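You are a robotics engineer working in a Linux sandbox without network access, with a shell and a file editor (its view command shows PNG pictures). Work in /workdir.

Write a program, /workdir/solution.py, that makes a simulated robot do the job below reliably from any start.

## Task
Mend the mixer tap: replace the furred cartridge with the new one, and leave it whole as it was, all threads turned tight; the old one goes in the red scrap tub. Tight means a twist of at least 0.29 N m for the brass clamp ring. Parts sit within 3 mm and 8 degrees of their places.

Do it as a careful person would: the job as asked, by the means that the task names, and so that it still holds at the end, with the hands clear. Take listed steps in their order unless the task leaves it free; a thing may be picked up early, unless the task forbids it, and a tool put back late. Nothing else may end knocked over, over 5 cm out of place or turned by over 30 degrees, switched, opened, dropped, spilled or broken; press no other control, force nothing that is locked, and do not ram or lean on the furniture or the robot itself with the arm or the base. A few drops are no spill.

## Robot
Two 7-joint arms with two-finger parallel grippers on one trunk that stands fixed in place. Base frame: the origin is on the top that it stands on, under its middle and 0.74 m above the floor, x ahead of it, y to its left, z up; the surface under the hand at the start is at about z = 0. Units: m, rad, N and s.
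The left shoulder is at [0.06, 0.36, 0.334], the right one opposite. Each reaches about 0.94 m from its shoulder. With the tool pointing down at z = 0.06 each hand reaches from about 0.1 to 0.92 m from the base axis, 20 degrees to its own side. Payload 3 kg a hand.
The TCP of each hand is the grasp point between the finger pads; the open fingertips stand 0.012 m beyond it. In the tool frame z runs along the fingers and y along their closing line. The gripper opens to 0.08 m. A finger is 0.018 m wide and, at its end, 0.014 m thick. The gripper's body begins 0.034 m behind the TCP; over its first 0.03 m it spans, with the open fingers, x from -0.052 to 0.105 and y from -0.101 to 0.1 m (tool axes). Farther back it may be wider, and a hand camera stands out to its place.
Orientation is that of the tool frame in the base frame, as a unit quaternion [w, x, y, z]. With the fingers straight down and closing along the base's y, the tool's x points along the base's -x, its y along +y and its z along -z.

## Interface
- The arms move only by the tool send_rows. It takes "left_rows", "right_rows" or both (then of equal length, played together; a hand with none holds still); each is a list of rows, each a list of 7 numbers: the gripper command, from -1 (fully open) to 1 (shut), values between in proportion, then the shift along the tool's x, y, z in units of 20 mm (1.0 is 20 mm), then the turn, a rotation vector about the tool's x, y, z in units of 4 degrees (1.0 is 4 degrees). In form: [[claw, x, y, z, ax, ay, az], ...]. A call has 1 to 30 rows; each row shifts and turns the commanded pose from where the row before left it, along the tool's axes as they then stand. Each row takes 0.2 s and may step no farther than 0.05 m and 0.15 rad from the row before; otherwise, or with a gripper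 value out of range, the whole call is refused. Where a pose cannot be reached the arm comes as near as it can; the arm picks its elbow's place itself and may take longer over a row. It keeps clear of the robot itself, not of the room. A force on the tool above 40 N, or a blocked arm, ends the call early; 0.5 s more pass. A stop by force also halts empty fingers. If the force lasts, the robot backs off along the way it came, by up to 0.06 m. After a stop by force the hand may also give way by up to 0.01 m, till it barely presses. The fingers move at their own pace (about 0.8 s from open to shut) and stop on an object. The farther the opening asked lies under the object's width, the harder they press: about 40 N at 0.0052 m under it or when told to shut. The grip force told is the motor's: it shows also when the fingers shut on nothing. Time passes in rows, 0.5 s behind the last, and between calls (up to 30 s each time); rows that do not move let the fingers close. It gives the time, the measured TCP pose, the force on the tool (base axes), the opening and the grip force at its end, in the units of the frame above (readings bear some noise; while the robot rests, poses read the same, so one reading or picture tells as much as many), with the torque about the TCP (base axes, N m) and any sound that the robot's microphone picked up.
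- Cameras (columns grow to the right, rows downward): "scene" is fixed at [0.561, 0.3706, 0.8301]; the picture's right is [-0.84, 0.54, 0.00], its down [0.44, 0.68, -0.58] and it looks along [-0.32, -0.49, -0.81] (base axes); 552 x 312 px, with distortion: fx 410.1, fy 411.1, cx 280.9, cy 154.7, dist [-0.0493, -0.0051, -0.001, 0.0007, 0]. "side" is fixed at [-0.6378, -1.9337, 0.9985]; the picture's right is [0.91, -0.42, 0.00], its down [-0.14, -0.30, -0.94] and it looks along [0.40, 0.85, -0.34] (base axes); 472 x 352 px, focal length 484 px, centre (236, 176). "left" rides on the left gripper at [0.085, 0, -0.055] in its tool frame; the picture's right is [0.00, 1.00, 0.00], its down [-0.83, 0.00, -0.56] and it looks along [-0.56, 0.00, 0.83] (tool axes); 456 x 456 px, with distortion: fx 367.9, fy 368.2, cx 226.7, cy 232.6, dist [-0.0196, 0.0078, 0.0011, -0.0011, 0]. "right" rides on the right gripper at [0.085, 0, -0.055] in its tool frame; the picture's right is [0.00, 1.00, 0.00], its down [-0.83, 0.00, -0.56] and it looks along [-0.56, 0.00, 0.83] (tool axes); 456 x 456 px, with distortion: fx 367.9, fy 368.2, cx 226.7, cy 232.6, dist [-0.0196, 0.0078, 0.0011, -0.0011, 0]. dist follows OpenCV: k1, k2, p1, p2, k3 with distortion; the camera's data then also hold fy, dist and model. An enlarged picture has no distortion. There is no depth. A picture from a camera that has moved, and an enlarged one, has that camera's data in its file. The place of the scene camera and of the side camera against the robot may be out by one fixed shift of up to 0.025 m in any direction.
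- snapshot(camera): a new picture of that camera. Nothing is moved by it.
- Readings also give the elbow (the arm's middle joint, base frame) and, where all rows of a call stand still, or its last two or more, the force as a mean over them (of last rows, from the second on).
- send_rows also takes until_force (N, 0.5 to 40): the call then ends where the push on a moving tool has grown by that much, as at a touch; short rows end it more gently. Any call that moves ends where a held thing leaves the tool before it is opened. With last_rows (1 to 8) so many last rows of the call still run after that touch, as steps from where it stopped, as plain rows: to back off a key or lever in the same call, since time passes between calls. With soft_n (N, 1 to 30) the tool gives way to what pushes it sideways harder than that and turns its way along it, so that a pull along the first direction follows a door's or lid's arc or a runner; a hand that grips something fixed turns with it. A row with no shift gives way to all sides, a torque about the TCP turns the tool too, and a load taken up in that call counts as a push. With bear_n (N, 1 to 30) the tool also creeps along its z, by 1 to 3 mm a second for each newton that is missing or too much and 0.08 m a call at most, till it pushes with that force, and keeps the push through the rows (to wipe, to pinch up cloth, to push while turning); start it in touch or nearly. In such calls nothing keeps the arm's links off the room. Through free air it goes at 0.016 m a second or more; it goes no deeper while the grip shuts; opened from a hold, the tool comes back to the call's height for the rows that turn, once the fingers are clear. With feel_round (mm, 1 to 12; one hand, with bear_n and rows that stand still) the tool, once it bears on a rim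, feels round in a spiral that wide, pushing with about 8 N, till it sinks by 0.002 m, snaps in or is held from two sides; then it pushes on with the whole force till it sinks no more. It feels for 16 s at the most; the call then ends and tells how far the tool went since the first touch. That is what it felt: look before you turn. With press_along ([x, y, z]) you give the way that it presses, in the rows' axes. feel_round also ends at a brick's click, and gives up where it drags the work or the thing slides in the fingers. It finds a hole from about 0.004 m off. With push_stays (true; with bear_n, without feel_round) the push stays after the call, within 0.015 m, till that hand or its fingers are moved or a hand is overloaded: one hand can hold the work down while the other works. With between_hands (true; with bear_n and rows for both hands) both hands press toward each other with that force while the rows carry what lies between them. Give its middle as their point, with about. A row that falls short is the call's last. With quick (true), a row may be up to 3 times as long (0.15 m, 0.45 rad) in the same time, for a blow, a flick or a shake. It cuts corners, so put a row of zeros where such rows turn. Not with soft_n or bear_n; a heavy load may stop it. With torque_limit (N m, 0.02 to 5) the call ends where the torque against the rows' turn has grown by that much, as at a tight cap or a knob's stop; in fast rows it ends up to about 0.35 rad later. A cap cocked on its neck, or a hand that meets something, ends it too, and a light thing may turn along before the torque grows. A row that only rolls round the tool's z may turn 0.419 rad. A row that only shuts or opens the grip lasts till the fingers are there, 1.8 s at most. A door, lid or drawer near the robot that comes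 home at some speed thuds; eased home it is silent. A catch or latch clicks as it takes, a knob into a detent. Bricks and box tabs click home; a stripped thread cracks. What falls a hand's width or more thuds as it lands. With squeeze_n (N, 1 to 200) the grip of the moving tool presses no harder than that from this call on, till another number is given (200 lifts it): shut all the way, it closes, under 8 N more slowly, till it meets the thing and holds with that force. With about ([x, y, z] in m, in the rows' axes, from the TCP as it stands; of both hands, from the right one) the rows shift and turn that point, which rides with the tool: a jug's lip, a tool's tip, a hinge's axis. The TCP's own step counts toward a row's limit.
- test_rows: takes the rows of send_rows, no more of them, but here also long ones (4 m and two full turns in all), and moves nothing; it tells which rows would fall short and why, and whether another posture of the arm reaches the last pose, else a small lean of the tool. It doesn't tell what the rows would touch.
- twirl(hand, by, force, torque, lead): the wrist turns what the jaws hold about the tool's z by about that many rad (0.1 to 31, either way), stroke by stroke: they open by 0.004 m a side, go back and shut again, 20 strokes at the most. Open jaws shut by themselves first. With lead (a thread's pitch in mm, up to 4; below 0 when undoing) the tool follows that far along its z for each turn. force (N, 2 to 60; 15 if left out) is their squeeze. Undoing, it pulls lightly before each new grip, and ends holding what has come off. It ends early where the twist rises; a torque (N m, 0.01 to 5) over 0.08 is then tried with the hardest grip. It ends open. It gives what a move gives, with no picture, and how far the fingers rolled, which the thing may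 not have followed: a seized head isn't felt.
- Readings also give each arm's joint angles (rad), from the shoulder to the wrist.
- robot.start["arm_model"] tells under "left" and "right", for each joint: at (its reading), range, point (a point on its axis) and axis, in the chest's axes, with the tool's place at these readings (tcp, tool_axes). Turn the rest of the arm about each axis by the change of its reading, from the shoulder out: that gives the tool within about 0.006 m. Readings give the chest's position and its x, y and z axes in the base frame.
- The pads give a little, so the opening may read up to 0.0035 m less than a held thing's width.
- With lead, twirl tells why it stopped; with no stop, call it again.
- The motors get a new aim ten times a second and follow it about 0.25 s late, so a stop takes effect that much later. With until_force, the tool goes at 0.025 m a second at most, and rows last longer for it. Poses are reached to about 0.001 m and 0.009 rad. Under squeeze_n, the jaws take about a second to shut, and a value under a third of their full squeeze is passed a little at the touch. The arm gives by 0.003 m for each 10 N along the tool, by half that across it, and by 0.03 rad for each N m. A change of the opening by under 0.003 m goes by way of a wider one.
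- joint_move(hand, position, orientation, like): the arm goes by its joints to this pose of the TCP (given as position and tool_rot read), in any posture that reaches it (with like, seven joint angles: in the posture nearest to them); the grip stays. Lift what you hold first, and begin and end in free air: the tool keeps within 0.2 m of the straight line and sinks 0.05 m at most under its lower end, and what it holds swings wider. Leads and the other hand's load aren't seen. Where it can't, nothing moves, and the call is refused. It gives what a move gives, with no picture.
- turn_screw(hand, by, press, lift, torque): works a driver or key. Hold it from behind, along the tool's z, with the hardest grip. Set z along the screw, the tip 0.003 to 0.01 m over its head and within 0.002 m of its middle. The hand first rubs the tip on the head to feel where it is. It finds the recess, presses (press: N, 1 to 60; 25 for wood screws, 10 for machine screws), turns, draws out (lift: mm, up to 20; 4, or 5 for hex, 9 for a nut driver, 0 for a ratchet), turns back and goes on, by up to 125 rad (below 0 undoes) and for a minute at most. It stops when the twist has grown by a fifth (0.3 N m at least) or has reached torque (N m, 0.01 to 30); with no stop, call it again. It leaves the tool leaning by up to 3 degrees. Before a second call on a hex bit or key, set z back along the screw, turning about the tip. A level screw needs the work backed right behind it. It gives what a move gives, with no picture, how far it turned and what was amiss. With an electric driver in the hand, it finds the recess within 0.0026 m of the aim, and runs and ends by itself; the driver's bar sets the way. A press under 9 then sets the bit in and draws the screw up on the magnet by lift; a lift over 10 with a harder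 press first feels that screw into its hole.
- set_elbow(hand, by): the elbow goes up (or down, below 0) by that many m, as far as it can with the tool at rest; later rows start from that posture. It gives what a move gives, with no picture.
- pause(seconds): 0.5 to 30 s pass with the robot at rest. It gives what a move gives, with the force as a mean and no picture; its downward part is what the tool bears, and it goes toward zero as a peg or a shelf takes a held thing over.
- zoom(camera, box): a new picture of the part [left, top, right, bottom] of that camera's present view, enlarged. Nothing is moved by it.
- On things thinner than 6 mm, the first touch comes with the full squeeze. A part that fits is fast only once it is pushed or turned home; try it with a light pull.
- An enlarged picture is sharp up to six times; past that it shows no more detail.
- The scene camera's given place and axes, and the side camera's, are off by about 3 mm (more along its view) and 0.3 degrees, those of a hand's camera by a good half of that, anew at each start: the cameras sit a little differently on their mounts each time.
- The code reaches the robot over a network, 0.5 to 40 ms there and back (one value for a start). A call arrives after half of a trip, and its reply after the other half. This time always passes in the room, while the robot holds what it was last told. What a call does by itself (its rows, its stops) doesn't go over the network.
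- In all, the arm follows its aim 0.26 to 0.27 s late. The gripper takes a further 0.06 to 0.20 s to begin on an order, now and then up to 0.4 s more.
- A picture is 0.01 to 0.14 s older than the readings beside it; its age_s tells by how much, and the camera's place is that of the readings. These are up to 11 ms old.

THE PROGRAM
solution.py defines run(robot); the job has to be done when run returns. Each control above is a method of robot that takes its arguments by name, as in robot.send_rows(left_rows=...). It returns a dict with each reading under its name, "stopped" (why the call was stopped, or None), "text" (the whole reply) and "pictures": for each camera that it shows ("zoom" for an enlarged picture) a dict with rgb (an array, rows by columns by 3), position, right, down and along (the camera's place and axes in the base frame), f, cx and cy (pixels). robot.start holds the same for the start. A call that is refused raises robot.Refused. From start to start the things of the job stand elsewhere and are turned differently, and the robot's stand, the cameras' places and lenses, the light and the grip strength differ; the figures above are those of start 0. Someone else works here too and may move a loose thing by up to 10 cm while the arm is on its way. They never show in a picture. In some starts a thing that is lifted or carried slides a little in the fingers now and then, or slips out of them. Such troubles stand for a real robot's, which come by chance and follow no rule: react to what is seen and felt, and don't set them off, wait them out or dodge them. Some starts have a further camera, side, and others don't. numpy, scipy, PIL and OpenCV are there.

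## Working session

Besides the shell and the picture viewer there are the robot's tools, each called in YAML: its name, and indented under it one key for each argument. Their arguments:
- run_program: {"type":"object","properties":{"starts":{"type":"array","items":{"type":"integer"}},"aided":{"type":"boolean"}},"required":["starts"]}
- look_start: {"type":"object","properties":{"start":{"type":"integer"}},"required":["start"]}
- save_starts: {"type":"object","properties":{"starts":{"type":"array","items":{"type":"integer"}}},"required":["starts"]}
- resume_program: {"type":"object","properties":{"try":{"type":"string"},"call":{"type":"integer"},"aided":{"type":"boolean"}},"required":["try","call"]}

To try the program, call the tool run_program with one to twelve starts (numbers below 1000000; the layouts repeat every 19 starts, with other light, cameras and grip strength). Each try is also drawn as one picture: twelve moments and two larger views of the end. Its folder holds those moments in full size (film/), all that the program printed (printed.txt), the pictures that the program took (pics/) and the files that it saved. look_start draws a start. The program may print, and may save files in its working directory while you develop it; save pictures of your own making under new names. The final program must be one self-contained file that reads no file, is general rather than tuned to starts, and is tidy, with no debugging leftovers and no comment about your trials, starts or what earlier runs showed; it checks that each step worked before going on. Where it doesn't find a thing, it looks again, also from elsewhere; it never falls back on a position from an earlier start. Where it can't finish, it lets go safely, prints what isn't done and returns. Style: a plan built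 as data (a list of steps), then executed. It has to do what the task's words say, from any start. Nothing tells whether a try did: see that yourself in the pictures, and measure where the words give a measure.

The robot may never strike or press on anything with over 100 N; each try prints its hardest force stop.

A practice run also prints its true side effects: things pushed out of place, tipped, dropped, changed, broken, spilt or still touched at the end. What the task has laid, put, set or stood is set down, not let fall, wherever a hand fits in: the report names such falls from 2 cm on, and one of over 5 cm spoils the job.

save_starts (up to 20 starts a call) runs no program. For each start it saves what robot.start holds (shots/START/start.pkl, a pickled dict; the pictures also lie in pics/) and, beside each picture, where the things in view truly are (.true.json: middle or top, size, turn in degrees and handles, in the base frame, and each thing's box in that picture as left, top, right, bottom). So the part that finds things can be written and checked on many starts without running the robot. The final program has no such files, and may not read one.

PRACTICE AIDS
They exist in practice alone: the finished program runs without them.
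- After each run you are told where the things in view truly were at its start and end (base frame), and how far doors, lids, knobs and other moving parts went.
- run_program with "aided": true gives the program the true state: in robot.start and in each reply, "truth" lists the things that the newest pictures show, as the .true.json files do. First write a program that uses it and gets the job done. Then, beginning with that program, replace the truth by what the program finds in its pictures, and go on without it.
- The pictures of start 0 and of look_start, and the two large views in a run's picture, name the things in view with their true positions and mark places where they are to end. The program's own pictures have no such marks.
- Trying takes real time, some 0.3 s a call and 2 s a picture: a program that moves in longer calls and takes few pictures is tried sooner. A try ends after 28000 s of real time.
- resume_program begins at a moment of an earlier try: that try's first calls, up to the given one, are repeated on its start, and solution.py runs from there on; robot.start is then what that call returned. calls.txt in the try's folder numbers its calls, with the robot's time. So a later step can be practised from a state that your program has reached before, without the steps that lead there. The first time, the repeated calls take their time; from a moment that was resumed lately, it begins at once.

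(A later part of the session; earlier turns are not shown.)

```bash
cd /workdir; ls; wc -l src/*.py dev/*.py; cat mk.sh; cat src/00_head.py src/10_arm.py src/20_view.py
```

```text
__pycache__
dev
mk.sh
pics
runs
shots
solution.py
src
start0
   23 src/00_head.py
  212 src/10_arm.py
   92 src/20_view.py
  130 src/30_tap.py
  125 src/40_parts.py
  104 src/50_room.py
  164 src/60_hand.py
  333 src/70_job.py
   42 src/90_plan.py
   18 dev/aid.py
   36 dev/c1.py
    5 dev/devhead.py
   13 dev/e1.py
   12 dev/e10.py
   29 dev/e11.py
   21 dev/e2.py
    9 dev/e3.py
   27 dev/e4.py
   27 dev/e5.py
   15 dev/e6.py
   14 dev/e7.py
   27 dev/e8.py
   19 dev/e9.py
    9 dev/ed.py
   20 dev/geo.py
   23 dev/kin.py
   15 dev/ld.py
   93 dev/lib0.py
    8 dev/mont.py
   12 dev/sm.py
   10 dev/t_ik.py
   44 dev/trace.py
   21 dev/vis.py
 1752 total
#!/bin/bash
cd /workdir; cat src/*.py > solution.py; for f in "$@"; do cat dev/$f.py >> solution.py; done; python3 -m py_compile solution.py && wc -l solution.py
"""Replaces the cartridge of a mixer tap with one arm, guided by that hand's camera and by touch.

A pose is the array [x, y, z, yaw, pitch, roll] (m and degrees; all angles zero: fingers straight down,
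the camera on the side of the base's -x). Yaw is never wrapped, so that the wrist turns the right way round.
"""
import re
from dataclasses import dataclass, field
from itertools import islice, permutations, product

import cv2
import numpy as np
from scipy import ndimage
from scipy.optimize import least_squares
from scipy.spatial.transform import Rotation


class Trouble(Exception):
    """A step did not work out, but may be tried again."""


class Lost(Trouble):
    """The held part has left the fingers."""


# ---------------------------------------------------------------- geometry

DOWN = np.diag([-1.0, 1.0, -1.0])
UP = np.array([0.0, 0.0, 1.0])
CAMERA_AT = np.array([0.085, 0.0, -0.056])


def pose_at(xy, z, yaw, pitch=0.0, roll=0.0):
    return np.array([xy[0], xy[1], z, yaw, pitch, roll], float)


def changed(pose, **new):
    pose = np.array(pose, float)
    for name, value in new.items():
        pose[("x", "y", "z", "yaw", "pitch", "roll").index(name)] = value
    return pose


def axes(pose):
    return Rotation.from_euler("ZYX", pose[3:], degrees=True).as_matrix() @ DOWN


def heading(degrees):
    return np.array([np.cos(np.radians(degrees)), np.sin(np.radians(degrees))])


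def bearing(vector):
    return float(np.degrees(np.arctan2(vector[1], vector[0])))


def wrap(degrees, near=0.0, period=360.0):
    return near + (degrees - near + period / 2) % period - period / 2


def turn_z(degrees):
    return Rotation.from_euler("z", degrees, degrees=True).as_matrix()


def norm(vector):
    return float(np.linalg.norm(vector))


def subdivide(path, step, turn):
    """The poses along a path, no more than step (m) and turn (degrees) apart."""
    poses = [path[0]]
    for a, b in zip(path, path[1:]):
        count = int(np.ceil(max(norm(b[:3] - a[:3]) / step, norm(b[3:] - a[3:]) / turn) - 1e-9))
        poses += [a + (b - a) * (i + 1) / count for i in range(count)]
    return poses


# ---------------------------------------------------------------- the arm

class Arm:
    """One arm: its readings, its moves and its kinematics."""

    def __init__(self, robot, side):
        self.robot, self.side = robot, side
        self.outward = 1.0 if side == "left" else -1.0
        self.reply = robot.start
        self.claw = -1.0
        self.heard = ""
        model, chest = robot.start["arm_model"][side], np.array(robot.start["chest position"])
        self.zero = np.array(model["at"])
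        self.low, self.high = np.array(model["range"]).T
        self.points = np.array(model["point"]) + chest
        self.lines = np.array(model["axis"]) / np.linalg.norm(model["axis"], axis=1, keepdims=True)
        self.tip = np.array(model["tcp"]) + chest
        self.tip_axes = Rotation.from_matrix(np.array(model["tool_axes"]).T).as_matrix()
        self.shoulder = self.points[0]
        self.aim = np.zeros(6)
        self.aim = self.pose

    def read(self, name):
        return self.reply[f"{self.side}_{name}"]

    @property
    def pose(self):
        w, x, y, z = self.read("tool_rot")
        angles = (Rotation.from_quat([x, y, z, w]) * Rotation.from_matrix(DOWN)).as_euler("ZYX", degrees=True)
        angles[0] = wrap(angles[0], self.aim[3])
        return np.r_[self.read("position"), angles]

    @property
    def gap(self):
        return self.read("finger_gap")

    @property
    def force(self):
        return np.array(self.reply.get(f"{self.side}_mean force", self.read("ft_force")))

    @property
    def stopped(self):
        return self.reply["stopped"] or ""

    def note(self, reply):
        self.reply = reply
        self.heard += " " + str(reply.get("heard", ""))

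    def rows(self, poses):
        rows = []
        for a, b in zip(poses, poses[1:]):
            shift = axes(a).T @ (b[:3] - a[:3]) / 0.02
            turn = Rotation.from_matrix(axes(a).T @ axes(b)).as_rotvec(degrees=True) / 4
            rows.append([float(v) for v in (self.claw, *shift, *turn)])
        return rows

    def send(self, rows, **options):
        self.note(self.robot.send_rows(**{f"{self.side}_rows": rows}, **options))

    def move(self, *path, step=0.035, turn=7.5, **options):
        """Goes along the path. Tells whether it came to its end."""
        poses = subdivide([self.aim, *path], step, turn)
        for first in range(0, len(poses) - 1, 30):
            stretch = poses[first:first + 31]
            self.send(self.rows(stretch), **options)
            self.aim = stretch[-1]
            miss = self.pose - self.aim
            if self.stopped or "out of reach" in self.reply["text"] or norm(miss[:3]) > 0.012 or norm(miss[3:]) > 5:
                self.aim = self.pose
                return False
            if "soft_n" in options or "bear_n" in options:
                self.aim = self.pose
        return True

    def settle(self, goal, within=0.0008):
        """Goes to a pose nearby, and corrects it by its reading."""
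        self.move(goal, step=0.01)
        for _ in range(4):
            miss = goal - self.pose
            if norm(miss[:2]) < within and abs(miss[2]) < 0.001 and norm(miss[3:]) < 0.8:
                break
            self.aim = goal - 0.8 * miss
            self.move(goal)
        self.aim = goal.copy()

    def hold_still(self, rows=2, **options):
        self.send([[self.claw, 0, 0, 0, 0, 0, 0]] * rows, **options)

    def fingers(self, gap, squeeze=200):
        self.claw = float(np.clip(1 - gap / 0.04, -1, 1))
        self.send([[self.claw, 0, 0, 0, 0, 0, 0]], squeeze_n=squeeze)

    def rehearse(self, path):
        """Tries a path without moving. Gives the last pose that is in reach and the robot's objection, if any."""
        fineness = 1.0
        while len(poses := subdivide([self.aim, *path], 0.08 * fineness, 5 * fineness)) > 31:
            fineness *= 1.25
        if len(poses) < 2:
            return self.aim, ""
        text = self.robot.test_rows(**{f"{self.side}_rows": self.rows(poses)})["text"]
        short = re.search(r"fall short: row (\d+)", text)
        return (poses[int(short.group(1)) - 1], text) if short else (poses[-1], "")

    def forward(self, joints):
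        """The TCP, the tool's axes, and a point and a direction of each joint's axis."""
        turn, shift, points, lines = np.eye(3), np.zeros(3), [], []
        steps = Rotation.from_rotvec(self.lines * (joints - self.zero)[:, None]).as_matrix()
        for point, line, step in zip(self.points, self.lines, steps):
            points.append(turn @ point + shift)
            lines.append(turn @ line)
            shift = shift + turn @ (point - step @ point)
            turn = turn @ step
        return turn @ self.tip + shift, turn @ self.tip_axes, np.array(points), np.array(lines)

    def posture(self, pose, swing):
        """Joint angles for a pose, with the elbow swung outward by about that many degrees; None if there are none."""
        reach = bearing(pose[:2] - self.shoulder[:2])
        guess = np.radians([-self.outward * reach - 80, swing, 95, 130, 0, 60, self.outward * (pose[3] - reach)])
        wanted = axes(pose)

        def miss(joints):
            tip, tool, points, _ = self.forward(joints)
            line = (points[4] - points[0]) / norm(points[4] - points[0])
            beside = np.cross(UP, line) * self.outward
            elbow = points[3] - points[0]
            swung = np.arctan2(elbow @ beside, elbow @ np.cross(line, beside) * self.outward)
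            return np.r_[tip - pose[:3], 0.3 * Rotation.from_matrix(wanted @ tool.T).as_rotvec(),
                         0.003 * (swung - np.radians(swing))]

        low, high = self.low + 0.03, self.high - 0.03
        fit = least_squares(miss, np.clip(guess, low + 0.01, high - 0.01), bounds=(low, high), max_nfev=60)
        return fit.x if norm(fit.fun[:6]) < 0.002 else None

    def jump(self, pose, joints):
        """Goes by the joints to a pose, in the posture nearest to the given one. Tells whether it did."""
        x, y, z, w = Rotation.from_matrix(axes(pose)).as_quat()
        try:
            self.note(self.robot.joint_move(hand=self.side, position=[float(v) for v in pose[:3]],
                                            orientation=[float(v) for v in (w, x, y, z)],
                                            like=[float(v) for v in joints]))
        except self.robot.Refused:
            return False
        self.aim = pose.copy()
        if self.stopped:
            self.aim = self.pose
        return not self.stopped

    def park(self, azimuth=63.0):
        """Turns the whole arm away to its own side, with the upper arm upright."""
        joints = np.radians([-azimuth, -3, 0, 123, 0, 60, 0])
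        tip = self.forward(joints)[0]
        return self.jump(pose_at(tip, max(tip[2], 0.34), azimuth * self.outward), joints)

    def natural_yaw(self, xy):
        return bearing(np.asarray(xy)[:2] - self.shoulder[:2])

    def yaw_near(self, yaw, xy):
        """The same yaw, written as the turn that the wrist can make at that place."""
        return wrap(yaw, self.natural_yaw(xy) - 80 * self.outward)

# ---------------------------------------------------------------- pictures

class View:
    """A picture with its camera's geometry. The mount is the camera's small shift (m) and turn (rad) on the hand."""

    def __init__(self, picture, mount=np.zeros(6)):
        self.picture = picture
        self.rgb = np.asarray(picture["rgb"], np.float32)
        self.focal = np.array([picture["f"], picture.get("fy") or picture["f"]])
        self.middle = np.array([picture["cx"], picture["cy"]]) - 0.5
        self.lens = np.zeros(5) if picture.get("dist") is None else np.array(picture["dist"], float)
        self.size = np.array(self.rgb.shape[1::-1])
        self.remount(mount)

    def remount(self, mount):
        given = np.column_stack([self.picture[name] for name in ("right", "down", "along")])
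        self.eye = np.array(self.picture["position"]) + given @ mount[:3]
        self.axes = given @ Rotation.from_rotvec(mount[3:]).as_matrix()

    def project(self, points):
        local = (np.asarray(points) - self.eye) @ self.axes
        x, y = np.moveaxis(np.clip(local[..., :2] / np.maximum(local[..., 2:], 1e-3), -2, 2), -1, 0)
        k1, k2, p1, p2, k3 = self.lens
        r2 = x * x + y * y
        swell = 1 + r2 * (k1 + r2 * (k2 + r2 * k3))
        bent = np.stack([x * swell + 2 * p1 * x * y + p2 * (r2 + 2 * x * x),
                         y * swell + 2 * p2 * x * y + p1 * (r2 + 2 * y * y)], axis=-1)
        return self.middle + self.focal * bent

    def on_level(self, pixels, z):
        """The points at height z that are seen at these pixels."""
        flat = (np.reshape(pixels, (-1, 1, 2)) - self.middle) / self.focal
        flat = cv2.undistortPoints(flat, np.eye(3), self.lens).reshape(-1, 2)
        rays = np.c_[flat, np.ones(len(flat))] @ self.axes.T
        return self.eye + rays * ((z - self.eye[2]) / np.minimum(rays[:, 2], -1e-3))[:, None]

    def shows(self, points, border=2):
        pixels = self.project(points)
        return np.all((pixels >= border) & (pixels <= self.size - 1 - border), axis=-1)

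    def colours(self, points, image=None):
        return sample(self.rgb if image is None else image, self.project(points))

    def box_round(self, point, radius):
        """The square of the picture that holds a ball, for an enlargement."""
        half = np.clip(self.focal[0] * radius / max((point - self.eye) @ self.axes[:, 2], 0.02), 38, min(self.size) / 2)
        centre = np.clip(self.project(point), half, self.size - half)
        return [int(round(v)) for v in (*(centre - half), *(centre + half))]


def sample(image, pixels):
    """The image's values at fractional pixels, for an array of pixels of any shape."""
    flat = np.asarray(pixels, np.float32).reshape(-1, 2)
    padded = np.resize(flat, (-(-len(flat) // 512), 512, 2))
    values = cv2.remap(image, padded, None, cv2.INTER_LINEAR, borderMode=cv2.BORDER_REPLICATE)
    return values.reshape(-1, *image.shape[2:])[:len(flat)].reshape(*np.shape(pixels)[:-1], *image.shape[2:])


def patch(centre, half, step):
    """A level square of points round a centre."""
    offsets = np.arange(-round(half / step), round(half / step) + 1) * step
    return np.asarray(centre) + np.stack(np.broadcast_arrays(offsets[:, None], offsets[None, :], 0.0), axis=-1)


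def log_rgb(rgb):
    return np.moveaxis(np.log(np.maximum(rgb, 0) + 8), -1, 0)


def brightness(rgb):
    return log_rgb(rgb).mean(axis=0)


def redness(rgb):
    red, green, blue = log_rgb(rgb)
    return red - np.maximum(green, blue)


def blueness(rgb):
    red, green, blue = log_rgb(rgb)
    return blue - (red + green) / 2


def yellowness(rgb):
    red, green, blue = log_rgb(rgb)
    return np.minimum(red, green) - blue


def tint(rgb):
    red, green, blue = log_rgb(rgb)
    return np.stack([red - green, blue - green], axis=-1)
```

```bash
cd /workdir; cat src/30_tap.py src/40_parts.py
```

```text
# ---------------------------------------------------------------- finding the tap and the tub

SCREWS = np.array([[x, y, 0.017] for x in (-0.044, 0.044) for y in (-0.064, 0.064)])
DOTS = np.array([[-0.004, -0.005, 0.1653], [-0.004, 0.005, 0.1653]])
TUB = np.array([0.13, 0.1, 0.04])


def placed(points, spot):
    """Points of a thing in the base frame, for the thing's spot [x, y, z, yaw]."""
    return np.asarray(points) @ turn_z(spot[3]).T + spot[:3]


def blob(image, radius):
    """How much each place stands out from its surroundings, for a blob of that radius (pixels)."""
    image = image.astype(np.float32)
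    return cv2.GaussianBlur(image, (0, 0), 0.55 * radius) - cv2.GaussianBlur(image, (0, 0), 1.6 * radius)


def peaks(score, least, spacing, count):
    found = np.argwhere((score == ndimage.maximum_filter(score, spacing)) & (score > least))
    return found[np.argsort(-score[tuple(found.T)])[:count]]


def find_plate(view):
    """The likeliest spot of the tap's dark plate with its bright screws, up to a half turn, and its score."""
    step = 0.0015
    grid = patch(view.on_level(view.middle, SCREWS[0, 2])[0], 0.5, step)
    light = brightness(view.colours(grid)).astype(np.float32)
    usual = np.median(light[view.shows(grid)])
    darkness = usual - cv2.medianBlur(np.uint8(light * 40), 15) / 40
    heads = grid[tuple(peaks(blob(light, 0.004 / step) * (darkness > 0.2) * view.shows(grid), 0.1, 7, 60).T)]
    plate = np.array([[x, y, 0.014] for x in np.linspace(-0.052, 0.052, 9) for y in np.linspace(-0.072, 0.072, 11)])
    rim = np.array([[x, y, 0.0] for x in (-0.04, 0, 0.04) for y in (-0.095, 0.095)])
    best = (0.0, None)
    for first, second in permutations(heads, 2):
        for a, b in ((0, 1), (0, 2), (1, 3), (0, 3), (1, 2)):
            if abs(norm(second - first) - norm(SCREWS[b] - SCREWS[a])) < 0.004:
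                yaw = bearing(second - first) - bearing(SCREWS[b] - SCREWS[a])
                spot = np.r_[(first + second) / 2 - turn_z(yaw) @ (SCREWS[a] + SCREWS[b]) / 2, yaw]
                misses = np.linalg.norm(placed(SCREWS, spot)[:, None] - heads, axis=-1).min(axis=1)
                inside = view.colours(placed(plate, spot))
                shade = np.percentile(brightness(inside), 30)
                plain = (abs(brightness(inside) - shade) < 0.17) & (np.linalg.norm(tint(inside), axis=-1) < 0.22)
                edged = np.mean(brightness(view.colours(placed(rim, spot))) > shade + 0.25)
                score = np.sum(misses < 0.004) + 4 * plain.mean() * (shade < usual - 0.25) + 2 * edged
                best = max(best, (score, spot), key=lambda entry: entry[0])
    return best


def centroid(grid, weights):
    return np.tensordot(weights, grid, 2) / weights.sum()


def find_screw(view, near, reach):
    """The middle of the dark recess in a bright screw head, or None."""
    step = 0.0002
    grid = patch(near, reach + 0.005, step)
    light = brightness(view.colours(grid)).astype(np.float32)
    radius = np.linalg.norm(patch((0, 0, 0), 0.006, step), axis=-1)
    model = np.select([radius < 0.002, radius < 0.005], [0.0, 1.0], 0.3).astype(np.float32)
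    match = cv2.matchTemplate(light, model, cv2.TM_CCOEFF_NORMED)
    middle = grid[tuple(np.array(np.unravel_index(match.argmax(), match.shape)) + len(model) // 2)]
    if match.max() < 0.55 or not view.shows(middle, 14):
        return None
    radius = np.linalg.norm(grid - middle, axis=-1)
    level = (light[radius < 0.001].mean() + np.percentile(light[(radius > 0.003) & (radius < 0.004)], 25)) / 2
    weights = np.clip((level - light) / 0.2 + 0.5, 0, 1) * (radius < 0.003)
    return centroid(grid, weights) if weights.sum() > 20 else None


def find_dots(view, near, reach):
    """The red and the blue dot on a lever's hub, or None."""
    step = max(0.0002, reach / 200)
    grid = patch(near, reach + 0.008, step)
    rgb = view.colours(grid)
    marks = (redness(rgb), blueness(rgb))
    scores = [blob(mark, 0.0026 / step) * view.shows(grid, 6) for mark in marks]
    reds, blues = (map(tuple, peaks(score, 0.07, int(0.004 / step), 8)) for score in scores)
    pairs = [(scores[0][red] * scores[1][blue], red, blue) for red, blue in product(reds, blues)
             if abs(norm(grid[red] - grid[blue]) - norm(DOTS[1] - DOTS[0])) < 0.0016]
    if not pairs:
        return None
    dots = []
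    for mark, index in zip(marks, max(pairs)[1:]):
        radius = np.linalg.norm(grid - grid[index], axis=-1)
        inner, outer = np.median(mark[radius < 0.0015]), np.median(mark[(radius > 0.0036) & (radius < 0.005)])
        if inner - outer < 0.12:
            return None
        dots.append(centroid(grid, np.clip((mark - outer) / (inner - outer) * 5 - 1.5, 0, 1) * (radius < 0.004)))
    return np.array(dots)


def tap_marks(view, tap):
    """The screws and dots that a view shows of a roughly known tap, as (point on the tap, pixel)."""
    found = [(screw, find_screw(view, placed(screw, tap), 0.008)) for screw in SCREWS]
    dots = find_dots(view, placed(DOTS.mean(axis=0), tap), 0.016)
    found += [] if dots is None else list(zip(DOTS, dots))
    return [(point, view.project(seen)) for point, seen in found if seen is not None]


def adjust_tap(views, tap):
    """The tap's spot and the camera's mount that best explain the marks in views from several sides."""
    marks = [(view, point, pixel) for view in views for point, pixel in tap_marks(view, tap)]
    if len(marks) < 8:
        raise Trouble("too few of the tap's screws and dots are in sight")

    def misses(state):
        for view in views:
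            view.remount(state[4:])
        seen = [(view.project(placed(point, state[:4])) - pixel) / (0.001 * view.focal) for view, point, pixel in marks]
        return np.r_[np.ravel(seen), 2 * state[2] / 0.001, 2 * state[4:] / (0.0015, 0.0015, 0.002, 0.003, 0.003, 0.003)]

    fit = least_squares(misses, np.r_[tap, np.zeros(6)], loss="soft_l1", f_scale=2.0, x_scale="jac")
    if np.median(abs(fit.fun)) > 1.5:
        raise Trouble("the views of the tap disagree")
    return fit.x[:4], fit.x[4:]


def find_tub(view):
    """The spot of the red tub (its yaw is that of the long side), or None."""
    red = ndimage.binary_opening(redness(cv2.GaussianBlur(view.rgb, (0, 0), 1.0)) > 0.25, iterations=2)
    labels, count = ndimage.label(red)
    for label in range(1, count + 1):
        corners = view.on_level(np.argwhere(labels == label)[:, ::-1], 0.8 * TUB[2])
        middle, sides, angle = cv2.minAreaRect(np.float32(corners[:, :2] * 1000))
        if np.all(abs(np.sort(sides)[::-1] / 1000 - TUB[:2]) < 0.018):
            return np.array([middle[0] / 1000, middle[1] / 1000, 0.0, angle + 90 * (sides[1] > sides[0])])
    return None


# ---------------------------------------------------------------- the parts

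class Shape:
    """A turned body with some straight edges. All is given in mm, with the middle of the foot as the origin.

    The section is a closed list of (radius, height); the rims are those of its corners that show as circles.
    """

    def __init__(self, section, rims, lines=()):
        self.section = np.zeros((400, 160), np.uint8)
        cv2.fillPoly(self.section, [np.int32(np.round(4 * np.array(section) + (0, 20)))], 1)
        angles = np.radians(np.arange(0, 360, 5))
        round_, along = np.c_[np.cos(angles), np.sin(angles), 0 * angles], np.c_[-np.sin(angles), np.cos(angles), 0 * angles]
        points = [radius * round_ + height * UP for radius, height in rims]
        tangents = [along] * len(rims)
        for start, end in np.array(lines, float):
            points.append(np.linspace(start, end, int(np.clip(norm(end - start), 5, 20)) + 2)[1:-1])
            tangents.append(np.tile((end - start) / norm(end - start), (len(points[-1]), 1)))
        self.points, self.tangents = np.concatenate(points) / 1000, np.concatenate(tangents)

    def in_sight(self, points, eye):
        """Which points the body does not hide from an eye."""
        rays = (eye - points) / np.linalg.norm(eye - points, axis=1, keepdims=True)
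        way = 4000 * (points[:, None] + rays[:, None] * np.arange(0.0025, 0.07, 0.001)[:, None])
        rows = np.clip(way[..., 2] + 20.5, 0, 399).astype(int)
        columns = np.clip(np.hypot(way[..., 0], way[..., 1]) + 0.5, 0, 159).astype(int)
        return ~self.section[rows, columns].any(axis=1)


def outline(corners):
    return list(zip(corners, corners[1:] + corners[:1]))


LEVER = Shape([(0, 0), (20.5, 0), (20.5, 23), (0, 26)], [(21, 23)],
              [((24, y, 26), (86, y, 33)) for y in (-10, 10)])
DOME = Shape([(25, 0), (27, 0), (27, 18), (23, 32), (13, 34), (13, 32), (22, 30), (25, 18)],
             [(27, 0), (27, 18), (23.5, 32), (13, 34)])
STOP_RING = Shape([(13, 0), (17.5, 0), (17.5, 9), (13, 9)], [(17.5, 0), (17.5, 9), (13, 9), (13, 0)])
CLAMP_RING = Shape([(21, 0), (23.5, 0), (23.5, 16), (12.5, 16), (12.5, 13), (21, 13)],
                   [(23.5, 0), (23.5, 16), (12.5, 16), (12.5, 13)])
CARTRIDGE = Shape([(0, 0), (17.5, 0), (17.5, 38), (12, 38), (12, 56), (4, 56), (4, 71), (0, 71)],
                  [(17.5, 0), (17.5, 4), (17.5, 38), (12, 38), (12, 56)],
                  outline([(4.5, 4.5, 72), (-4.5, 4.5, 72), (-4.5, -4.5, 72), (4.5, -4.5, 72)])
                  + [((x, y, 57), (x, y, 72)) for x in (-4.5, 4.5) for y in (-4.5, 4.5)])


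@dataclass(eq=False)
class Part:
    """A part of the tap. Its spot is that of its foot; its yaw points along the handle or at the lug."""
    name: str
    shape: Shape
    radius: float
    height: float
    width: float
    grip: float
    seat: float
    press: float
    keyed: bool = False
    handle: float = 0.0
    place: str = "tap"
    spot: np.ndarray = None

    def outline(self):
        """Points that span the part's underside."""
        rim = [[*(self.radius * heading(angle)), 0.0] for angle in range(0, 360, 30)]
        handle = [[x, y, 0.01] for x in np.arange(0.03, self.handle + 0.005, 0.015) for y in (-0.01, 0.01)]
        return np.array([[0.0, 0.0, 0.0], *rim, *handle])

    def block(self):
        return Block(self.spot[:2], self.spot[:2] + max(self.handle - 0.015, 0) * heading(self.spot[3]),
                     self.radius, self.spot[2] + self.height)


def make_parts():
    return {
        "lever": Part("lever", LEVER, 0.021, 0.034, 0.042, 0.0145, 0.139, 14.0, keyed=True, handle=0.09),
        "dome": Part("chrome dome", DOME, 0.027, 0.034, 0.054, 0.019, 0.103, 14.0),
        "stop ring": Part("red stop ring", STOP_RING, 0.018, 0.009, 0.035, 0.0135, 0.121, 4.0),
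        "clamp ring": Part("brass clamp ring", CLAMP_RING, 0.024, 0.016, 0.047, 0.0165, 0.105, 4.0),
        "old cartridge": Part("furred cartridge", CARTRIDGE, 0.02, 0.073, 0.024, 0.052, 0.081, 6.0),
        "new cartridge": Part("new cartridge", CARTRIDGE, 0.02, 0.073, 0.024, 0.052, 0.081, 6.0, keyed=True, place="table"),
    }


def fit_edges(view, shape, frame, spans, hidden=None):
    """Moves a shape within the given spans until its edges lie on those of the picture.

    frame(state) gives the shape's axes and origin. Gives the state and the share of the edges that are seen.
    """
    image = np.log(cv2.GaussianBlur(view.rgb, (0, 0), 0.8) + 20)
    spans, state = np.array(spans, float), np.zeros(len(spans))
    side = int(round(6000 ** (1 / len(spans)))) // 2
    grid = np.array(list(product(np.linspace(-1, 1, 2 * min(side, 10) + 1), repeat=len(spans))))
    offsets = np.arange(-160, 161) * 0.5

    def pixels(at, points):
        turn, origin = frame(at)
        return view.project(points @ turn.T + origin)

    for share in (1.0, 0.4, 0.15, 0.06):
        turn, origin = frame(state)
        seen = shape.in_sight(shape.points, (view.eye - origin) @ turn) & view.shows(shape.points @ turn.T + origin, 4)
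        if hidden:
            seen &= ~hidden(shape.points @ turn.T + origin)
        if seen.sum() < 15:
            return state, 0.0
        points = shape.points[seen]
        here = pixels(state, points)
        normals = (pixels(state, points + 1e-4 * shape.tangents[seen]) - here)[:, ::-1] * (1, -1)
        normals /= np.linalg.norm(normals, axis=1, keepdims=True) + 1e-12
        slopes = np.array([np.sum((pixels(state + step, points) - here) * normals, axis=1) for step in np.diag(0.01 * spans)])
        across = sample(image, here[:, None] + offsets[:, None] * normals[:, None])
        strength = np.linalg.norm(ndimage.gaussian_filter1d(across, 1.5, axis=1, order=1), axis=-1)
        edges = strength / (strength + 0.03) * (strength / (ndimage.maximum_filter1d(strength, 9, axis=1) + 1e-9)) ** 2
        shifts = 200 * share * slopes
        blur = max(1.0, 0.4 * np.sqrt(np.mean(np.sum(shifts ** 2, axis=0))) / min(side, 10))
        smooth = ndimage.gaussian_filter1d(edges, blur, axis=1)
        index = np.clip(np.round(grid @ shifts).astype(int) + 160, 0, 320)
        trials = state + grid * share * spans
        scores = smooth[np.arange(len(points)), index].mean(axis=1) * (1 - 0.03 * np.mean((trials / spans) ** 2, axis=1))
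        state = trials[scores.argmax()]
    found = ndimage.maximum_filter1d(edges, 5, axis=1)[np.arange(len(points)), index[scores.argmax()]]
    return state, float(np.mean(found > 0.3))
```

```bash
cd /workdir; cat src/50_room.py src/60_hand.py
```

```text
# ---------------------------------------------------------------- the room

@dataclass
class Block:
    """An upright obstacle: all that is within a radius of a line on the table, up to a height."""
    start: np.ndarray
    end: np.ndarray
    radius: float
    top: float

    def distance(self, points):
        return distance_to_line(points[..., :2], self.start, self.end) - self.radius

    def hides(self, points, eye):
        """Which points on the table an eye cannot see for this block."""
        rise = min(self.top / eye[2], 1.0)
        far = points[..., :2] + (eye[:2] - points[..., :2]) * rise
        return np.any([distance_to_line(on, points[..., :2], far) < self.radius + 0.012
                       for on in np.linspace(self.start, self.end, 4)], axis=0)


def distance_to_line(points, start, end):
    along = end - start
    share = np.clip(np.sum((points - start) * along, axis=-1) / (np.sum(along * along, axis=-1) + 1e-12), 0, 1)
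    return np.linalg.norm(points - start - share[..., None] * along, axis=-1)


def hand_points(gap):
    """Points of the tool frame that span the underside of the gripper, its camera and its fingers."""
    body = [[x, y, -0.034] for x in np.linspace(-0.045, 0.045, 7) for y in np.linspace(-0.1, 0.1, 15)]
    camera = [[x, y, -0.034] for x in np.linspace(0.06, 0.105, 4) for y in np.linspace(-0.03, 0.03, 5)]
    fingers = [[x, side * (gap / 2 + y), z] for x in (-0.009, 0.009) for side in (-1, 1)
               for y, z in ((0.0, 0.012), (0.014, 0.012), (0.026, -0.015))]
    return np.array(body + camera + fingers)


class Room:
    """What stands on the table, as far as it has been seen."""
    CELL = 0.005

    def __init__(self, parts, shoulders):
        self.parts = parts
        self.tap = self.tub = None
        self.cells = patch((0.25, 0.0, 0.0), 0.7, self.CELL)
        self.bare = np.zeros(self.cells.shape[:2], bool)
        self.strange = np.zeros(self.cells.shape[:2])
        self.table_tint = None
        self.robot = [Block(at[:2] - (0.05, 0), at[:2], 0.12, 0.6) for at in shoulders]
        self.robot.append(Block(np.array([-0.12, 0.0]), np.array([0.01, 0.0]), 0.065, 0.3))

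    def is_table(self, rgb):
        return np.linalg.norm(tint(rgb) - self.table_tint, axis=-1) < 0.06

    def learn_table(self, views):
        ahead = patch((0.22, 0.0, 0.0), 0.14, 0.01)
        self.table_tint = np.median(np.concatenate([tint(v.colours(ahead))[v.shows(ahead)] for v in views]), axis=0)

    def chart(self, views):
        """Notes where the table is bare. All else that is not known counts as a slope that rises from its edge."""
        covered = np.zeros_like(self.bare)
        for view in views:
            pixels = view.project(self.cells) / view.size
            seen = view.shows(self.cells) & ((pixels[..., 1] < 0.69) | (abs(pixels[..., 0] - 0.5) < 0.27))
            table = self.is_table(view.colours(self.cells, cv2.GaussianBlur(view.rgb, (0, 0), 1.2)))
            hidden = np.any([block.hides(self.cells, view.eye) for block in self.blocks() + self.robot], axis=0)
            self.bare |= ndimage.binary_opening(seen & table & ~hidden, iterations=2)
            covered |= seen & ~table & ~hidden
        strange = ndimage.binary_opening(ndimage.binary_closing(covered, iterations=3) & ~self.bare)
        depth = ndimage.distance_transform_edt(strange) * self.CELL
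        self.strange = np.where(strange, np.minimum(0.06 + 1.5 * depth, 0.27), 0.0)

    def index(self, points):
        index = np.round((points[..., :2] - self.cells[0, 0, :2]) / self.CELL).astype(int)
        return tuple(np.moveaxis(np.clip(index, 0, len(self.cells) - 1), -1, 0))

    def blocks(self, ignoring=()):
        """The known obstacles, but for the parts (or the words "tap" and "tub") that are to be ignored."""
        found = [part.block() for part in self.parts
                 if part.spot is not None and part.place != "hand" and part not in ignoring
                 and not (part.place == "tap" and "tap" in ignoring)]
        if self.tap is not None and "tap" not in ignoring:
            axis, spout, side = self.tap[:2], heading(self.tap[3]), heading(self.tap[3] + 90)
            found += [Block(axis + along * spout - 0.06 * side, axis + along * spout + 0.06 * side, 0.024, 0.018)
                      for along in (-0.038, 0.0, 0.038)]
            found += [Block(axis, axis, 0.029, 0.12), Block(axis, axis + 0.094 * spout, 0.015, 0.1)]
        if self.tub is not None and "tub" not in ignoring:
            along, side = heading(self.tub[3]), heading(self.tub[3] + 90)
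            found += [Block(self.tub[:2] + y * side - 0.047 * along, self.tub[:2] + y * side + 0.047 * along, 0.023, TUB[2])
                      for y in (-0.031, 0.0, 0.031)]
        return found

    def clearance(self, points, ignoring=()):
        """How far the points keep from what is known, and how deep they reach into what is not."""
        gaps = [np.maximum(block.distance(points), points[..., 2] - block.top).min() for block in self.blocks(ignoring)]
        return min(gaps, default=1.0), max(0.0, (self.strange[self.index(points)] - points[..., 2]).max())

    def is_free(self, part, spot):
        """Whether a part can lie there, on bare table and with room for the fingers."""
        points = placed(part.outline() * (1, 1, 0), spot)
        ring = spot[:2] + np.array([(part.radius + 0.02) * heading(angle) for angle in range(0, 360, 30)])
        return (self.bare[self.index(points)].all() and self.bare[self.index(ring)].all()
                and self.clearance(points, [part])[0] > 0.04)


# ---------------------------------------------------------------- moving and looking

OVER_TAP = 0.2
HUBS = ((0.24, -0.1), (0.27, 0.02), (0.33, -0.15))
ELBOW_SWING = 35.0


class Hand:
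    """The working hand: it finds its way through the room, looks about and holds a part."""

    def __init__(self, robot, arm, room):
        self.robot, self.arm, self.room = robot, arm, room
        self.mount = np.zeros(6)
        self.held = None
        self.foot = np.zeros(3)
        self.twist = 0.0
        self.opening = 0.08

    def points(self, poses):
        """Points that span the hand and its load, at each of these poses."""
        own = hand_points(self.opening)
        if self.held:
            own = np.r_[own, self.foot + self.held.outline() @ (DOWN @ turn_z(self.twist)).T]
        return np.array([pose[:3] + own @ axes(pose).T for pose in poses])

    def pose_for(self, spot, yaw):
        """The pose at which the held part stands on a spot."""
        pose = pose_at(spot, spot[2], yaw)
        pose[:3] -= axes(pose) @ self.foot
        return pose

    def yaws(self, xy):
        """The yaws to try at a place, the easiest first."""
        natural = self.arm.natural_yaw(xy)
        return [natural + self.arm.outward * turn for turn in sorted(range(-150, 121, 10), key=lambda t: abs(t + 2))]

    def routes(self, goal):
        """Ways to a pose that clear the known obstacles: up, across (straight or by a hub) and down."""
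        here = self.arm.aim
        for hub in (None, *HUBS):
            for z in sorted({max(here[2], goal[2], least) for least in (0.15, OVER_TAP, 0.26, 0.34)}):
                across = [changed(here, z=z), changed(goal, z=z)]
                if hub:
                    across[1:1] = [pose_at(hub, z, yaw) for yaw in (here[3], goal[3])]
                known, strange = self.room.clearance(self.points(subdivide(across, 0.015, 8)))
                if known > 0.011 and (strange == 0 or z >= 0.26):
                    yield across + [goal]
                    break

    def find_way(self, choices, ignoring=()):
        """The first choice (a list of poses) that is clear and in reach, and the route to it; None if there is none.

        Choices that come near something unknown, or tightly past something known, are tried last.
        """
        doubtful = []

        def ranked():
            for choice in choices:
                known, strange = self.room.clearance(self.points(subdivide(choice, 0.02, 8)), ignoring)
                if known > 0.01 and strange == 0:
                    yield choice
                elif known > 0.002:
                    doubtful.append((strange + 5 * max(0.01 - known, 0), choice))
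            yield from (choice for _, choice in sorted(doubtful, key=lambda entry: entry[0]))

        for choice in islice(ranked(), 40):
            play = [changed(choice[-1], yaw=choice[-1][3] + turn) for turn in (5, -5)]
            for route in self.routes(choice[0]):
                objection = self.arm.rehearse(route + choice[1:] + play)[1]
                if not objection:
                    return choice, route
        return None

    def go(self, choices, ignoring=(), purpose="there"):
        """Goes to the first pose of the first choice that can be carried out, and gives that choice."""
        choices = list(choices)
        self.mend_posture()
        way = self.find_way(choices, ignoring)
        if way is None and self.go_to_hub():
            way = self.find_way(choices, ignoring)
        if way is None:
            raise Trouble(f"no way {purpose}")
        self.move(*way[1])
        return way[0]

    def go_to_hub(self):
        for hub in HUBS:
            way = self.find_way([[pose_at(hub, 0.32, self.arm.natural_yaw(hub))]])
            if way:
                self.move(*way[1])
                self.mend_posture(tolerance=0.0)
                return True
        return False

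    def mend_posture(self, tolerance=0.5):
        """Brings the elbow back to its place if it has wandered off."""
        if self.arm.aim[2] >= OVER_TAP + 0.06:
            joints = self.arm.posture(self.arm.aim, ELBOW_SWING)
            if joints is not None and abs(joints - self.arm.read("joint angles")).max() > tolerance:
                self.arm.jump(self.arm.aim, joints)

    def move(self, *path, **options):
        arrived = self.arm.move(*path, **options)
        self.check_hold()
        if not arrived:
            raise Trouble(f"the arm was stopped ({self.arm.stopped or 'out of reach'})")

    def feel_down(self, z, force=3.0, step=0.001):
        """Goes straight down, till z or a touch. Tells whether it touched."""
        arrived = self.arm.move(changed(self.arm.aim, z=z), step=step, until_force=force)
        self.check_hold()
        return not arrived

    def bear(self, force):
        """Presses down for a moment, giving way to the sides."""
        self.arm.hold_still(7, bear_n=force, soft_n=1.5)
        self.arm.aim = self.arm.pose
        self.check_hold()

    def rise(self, z):
        if self.arm.aim[2] < z:
            self.move(changed(self.arm.aim, z=min(z, self.arm.aim[2] + 0.012)), step=0.004)
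            self.move(changed(self.arm.aim, z=z), step=0.015)

    def open(self, gap):
        self.held, self.opening = None, min(gap, 0.08)
        self.arm.fingers(self.opening)

    def shut_on(self, part):
        """Shuts the fingers, and tells whether they stand as wide as the part."""
        self.arm.fingers(0.0)
        return -0.0036 < self.arm.gap - part.width < 0.0015

    def take_hold(self, part):
        pose = self.arm.pose
        self.held, self.opening, part.place = part, part.width, "hand"
        self.foot = axes(pose).T @ (part.spot[:3] - pose[:3]) * (1, 0, 1)
        self.twist = wrap(part.spot[3] - pose[3])

    def check_hold(self):
        if self.held and self.arm.gap < self.held.width - 0.005:
            part, self.held = self.held, None
            part.place, part.spot = "table", np.r_[self.arm.pose[:2], 0.0, 0.0]
            raise Lost(f"the {part.name} has left the fingers")

    def snapshot(self):
        return View(self.robot.snapshot(camera=self.arm.side)["pictures"][self.arm.side], self.mount)

    def zoom(self, view, point, radius):
        reply = self.robot.zoom(camera=self.arm.side, box=view.box_round(point, radius))
        return View(reply["pictures"]["zoom"], self.mount)

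    def look_down_on(self, xy, height, turn=0.0):
        """A picture of a place on the table, from about that height."""
        def poses():
            for back, yaw in product((0.05, 0.15), self.yaws(xy)[:9:2]):
                pose = pose_at(np.asarray(xy)[:2] - back * heading(yaw + turn), height, yaw + turn, 24 - 100 * back)
                yield [np.r_[pose[:3] - axes(pose) @ CAMERA_AT, pose[3:]]]

        self.go(poses(), purpose="to a viewpoint")
        self.arm.hold_still()
        return self.snapshot()
```

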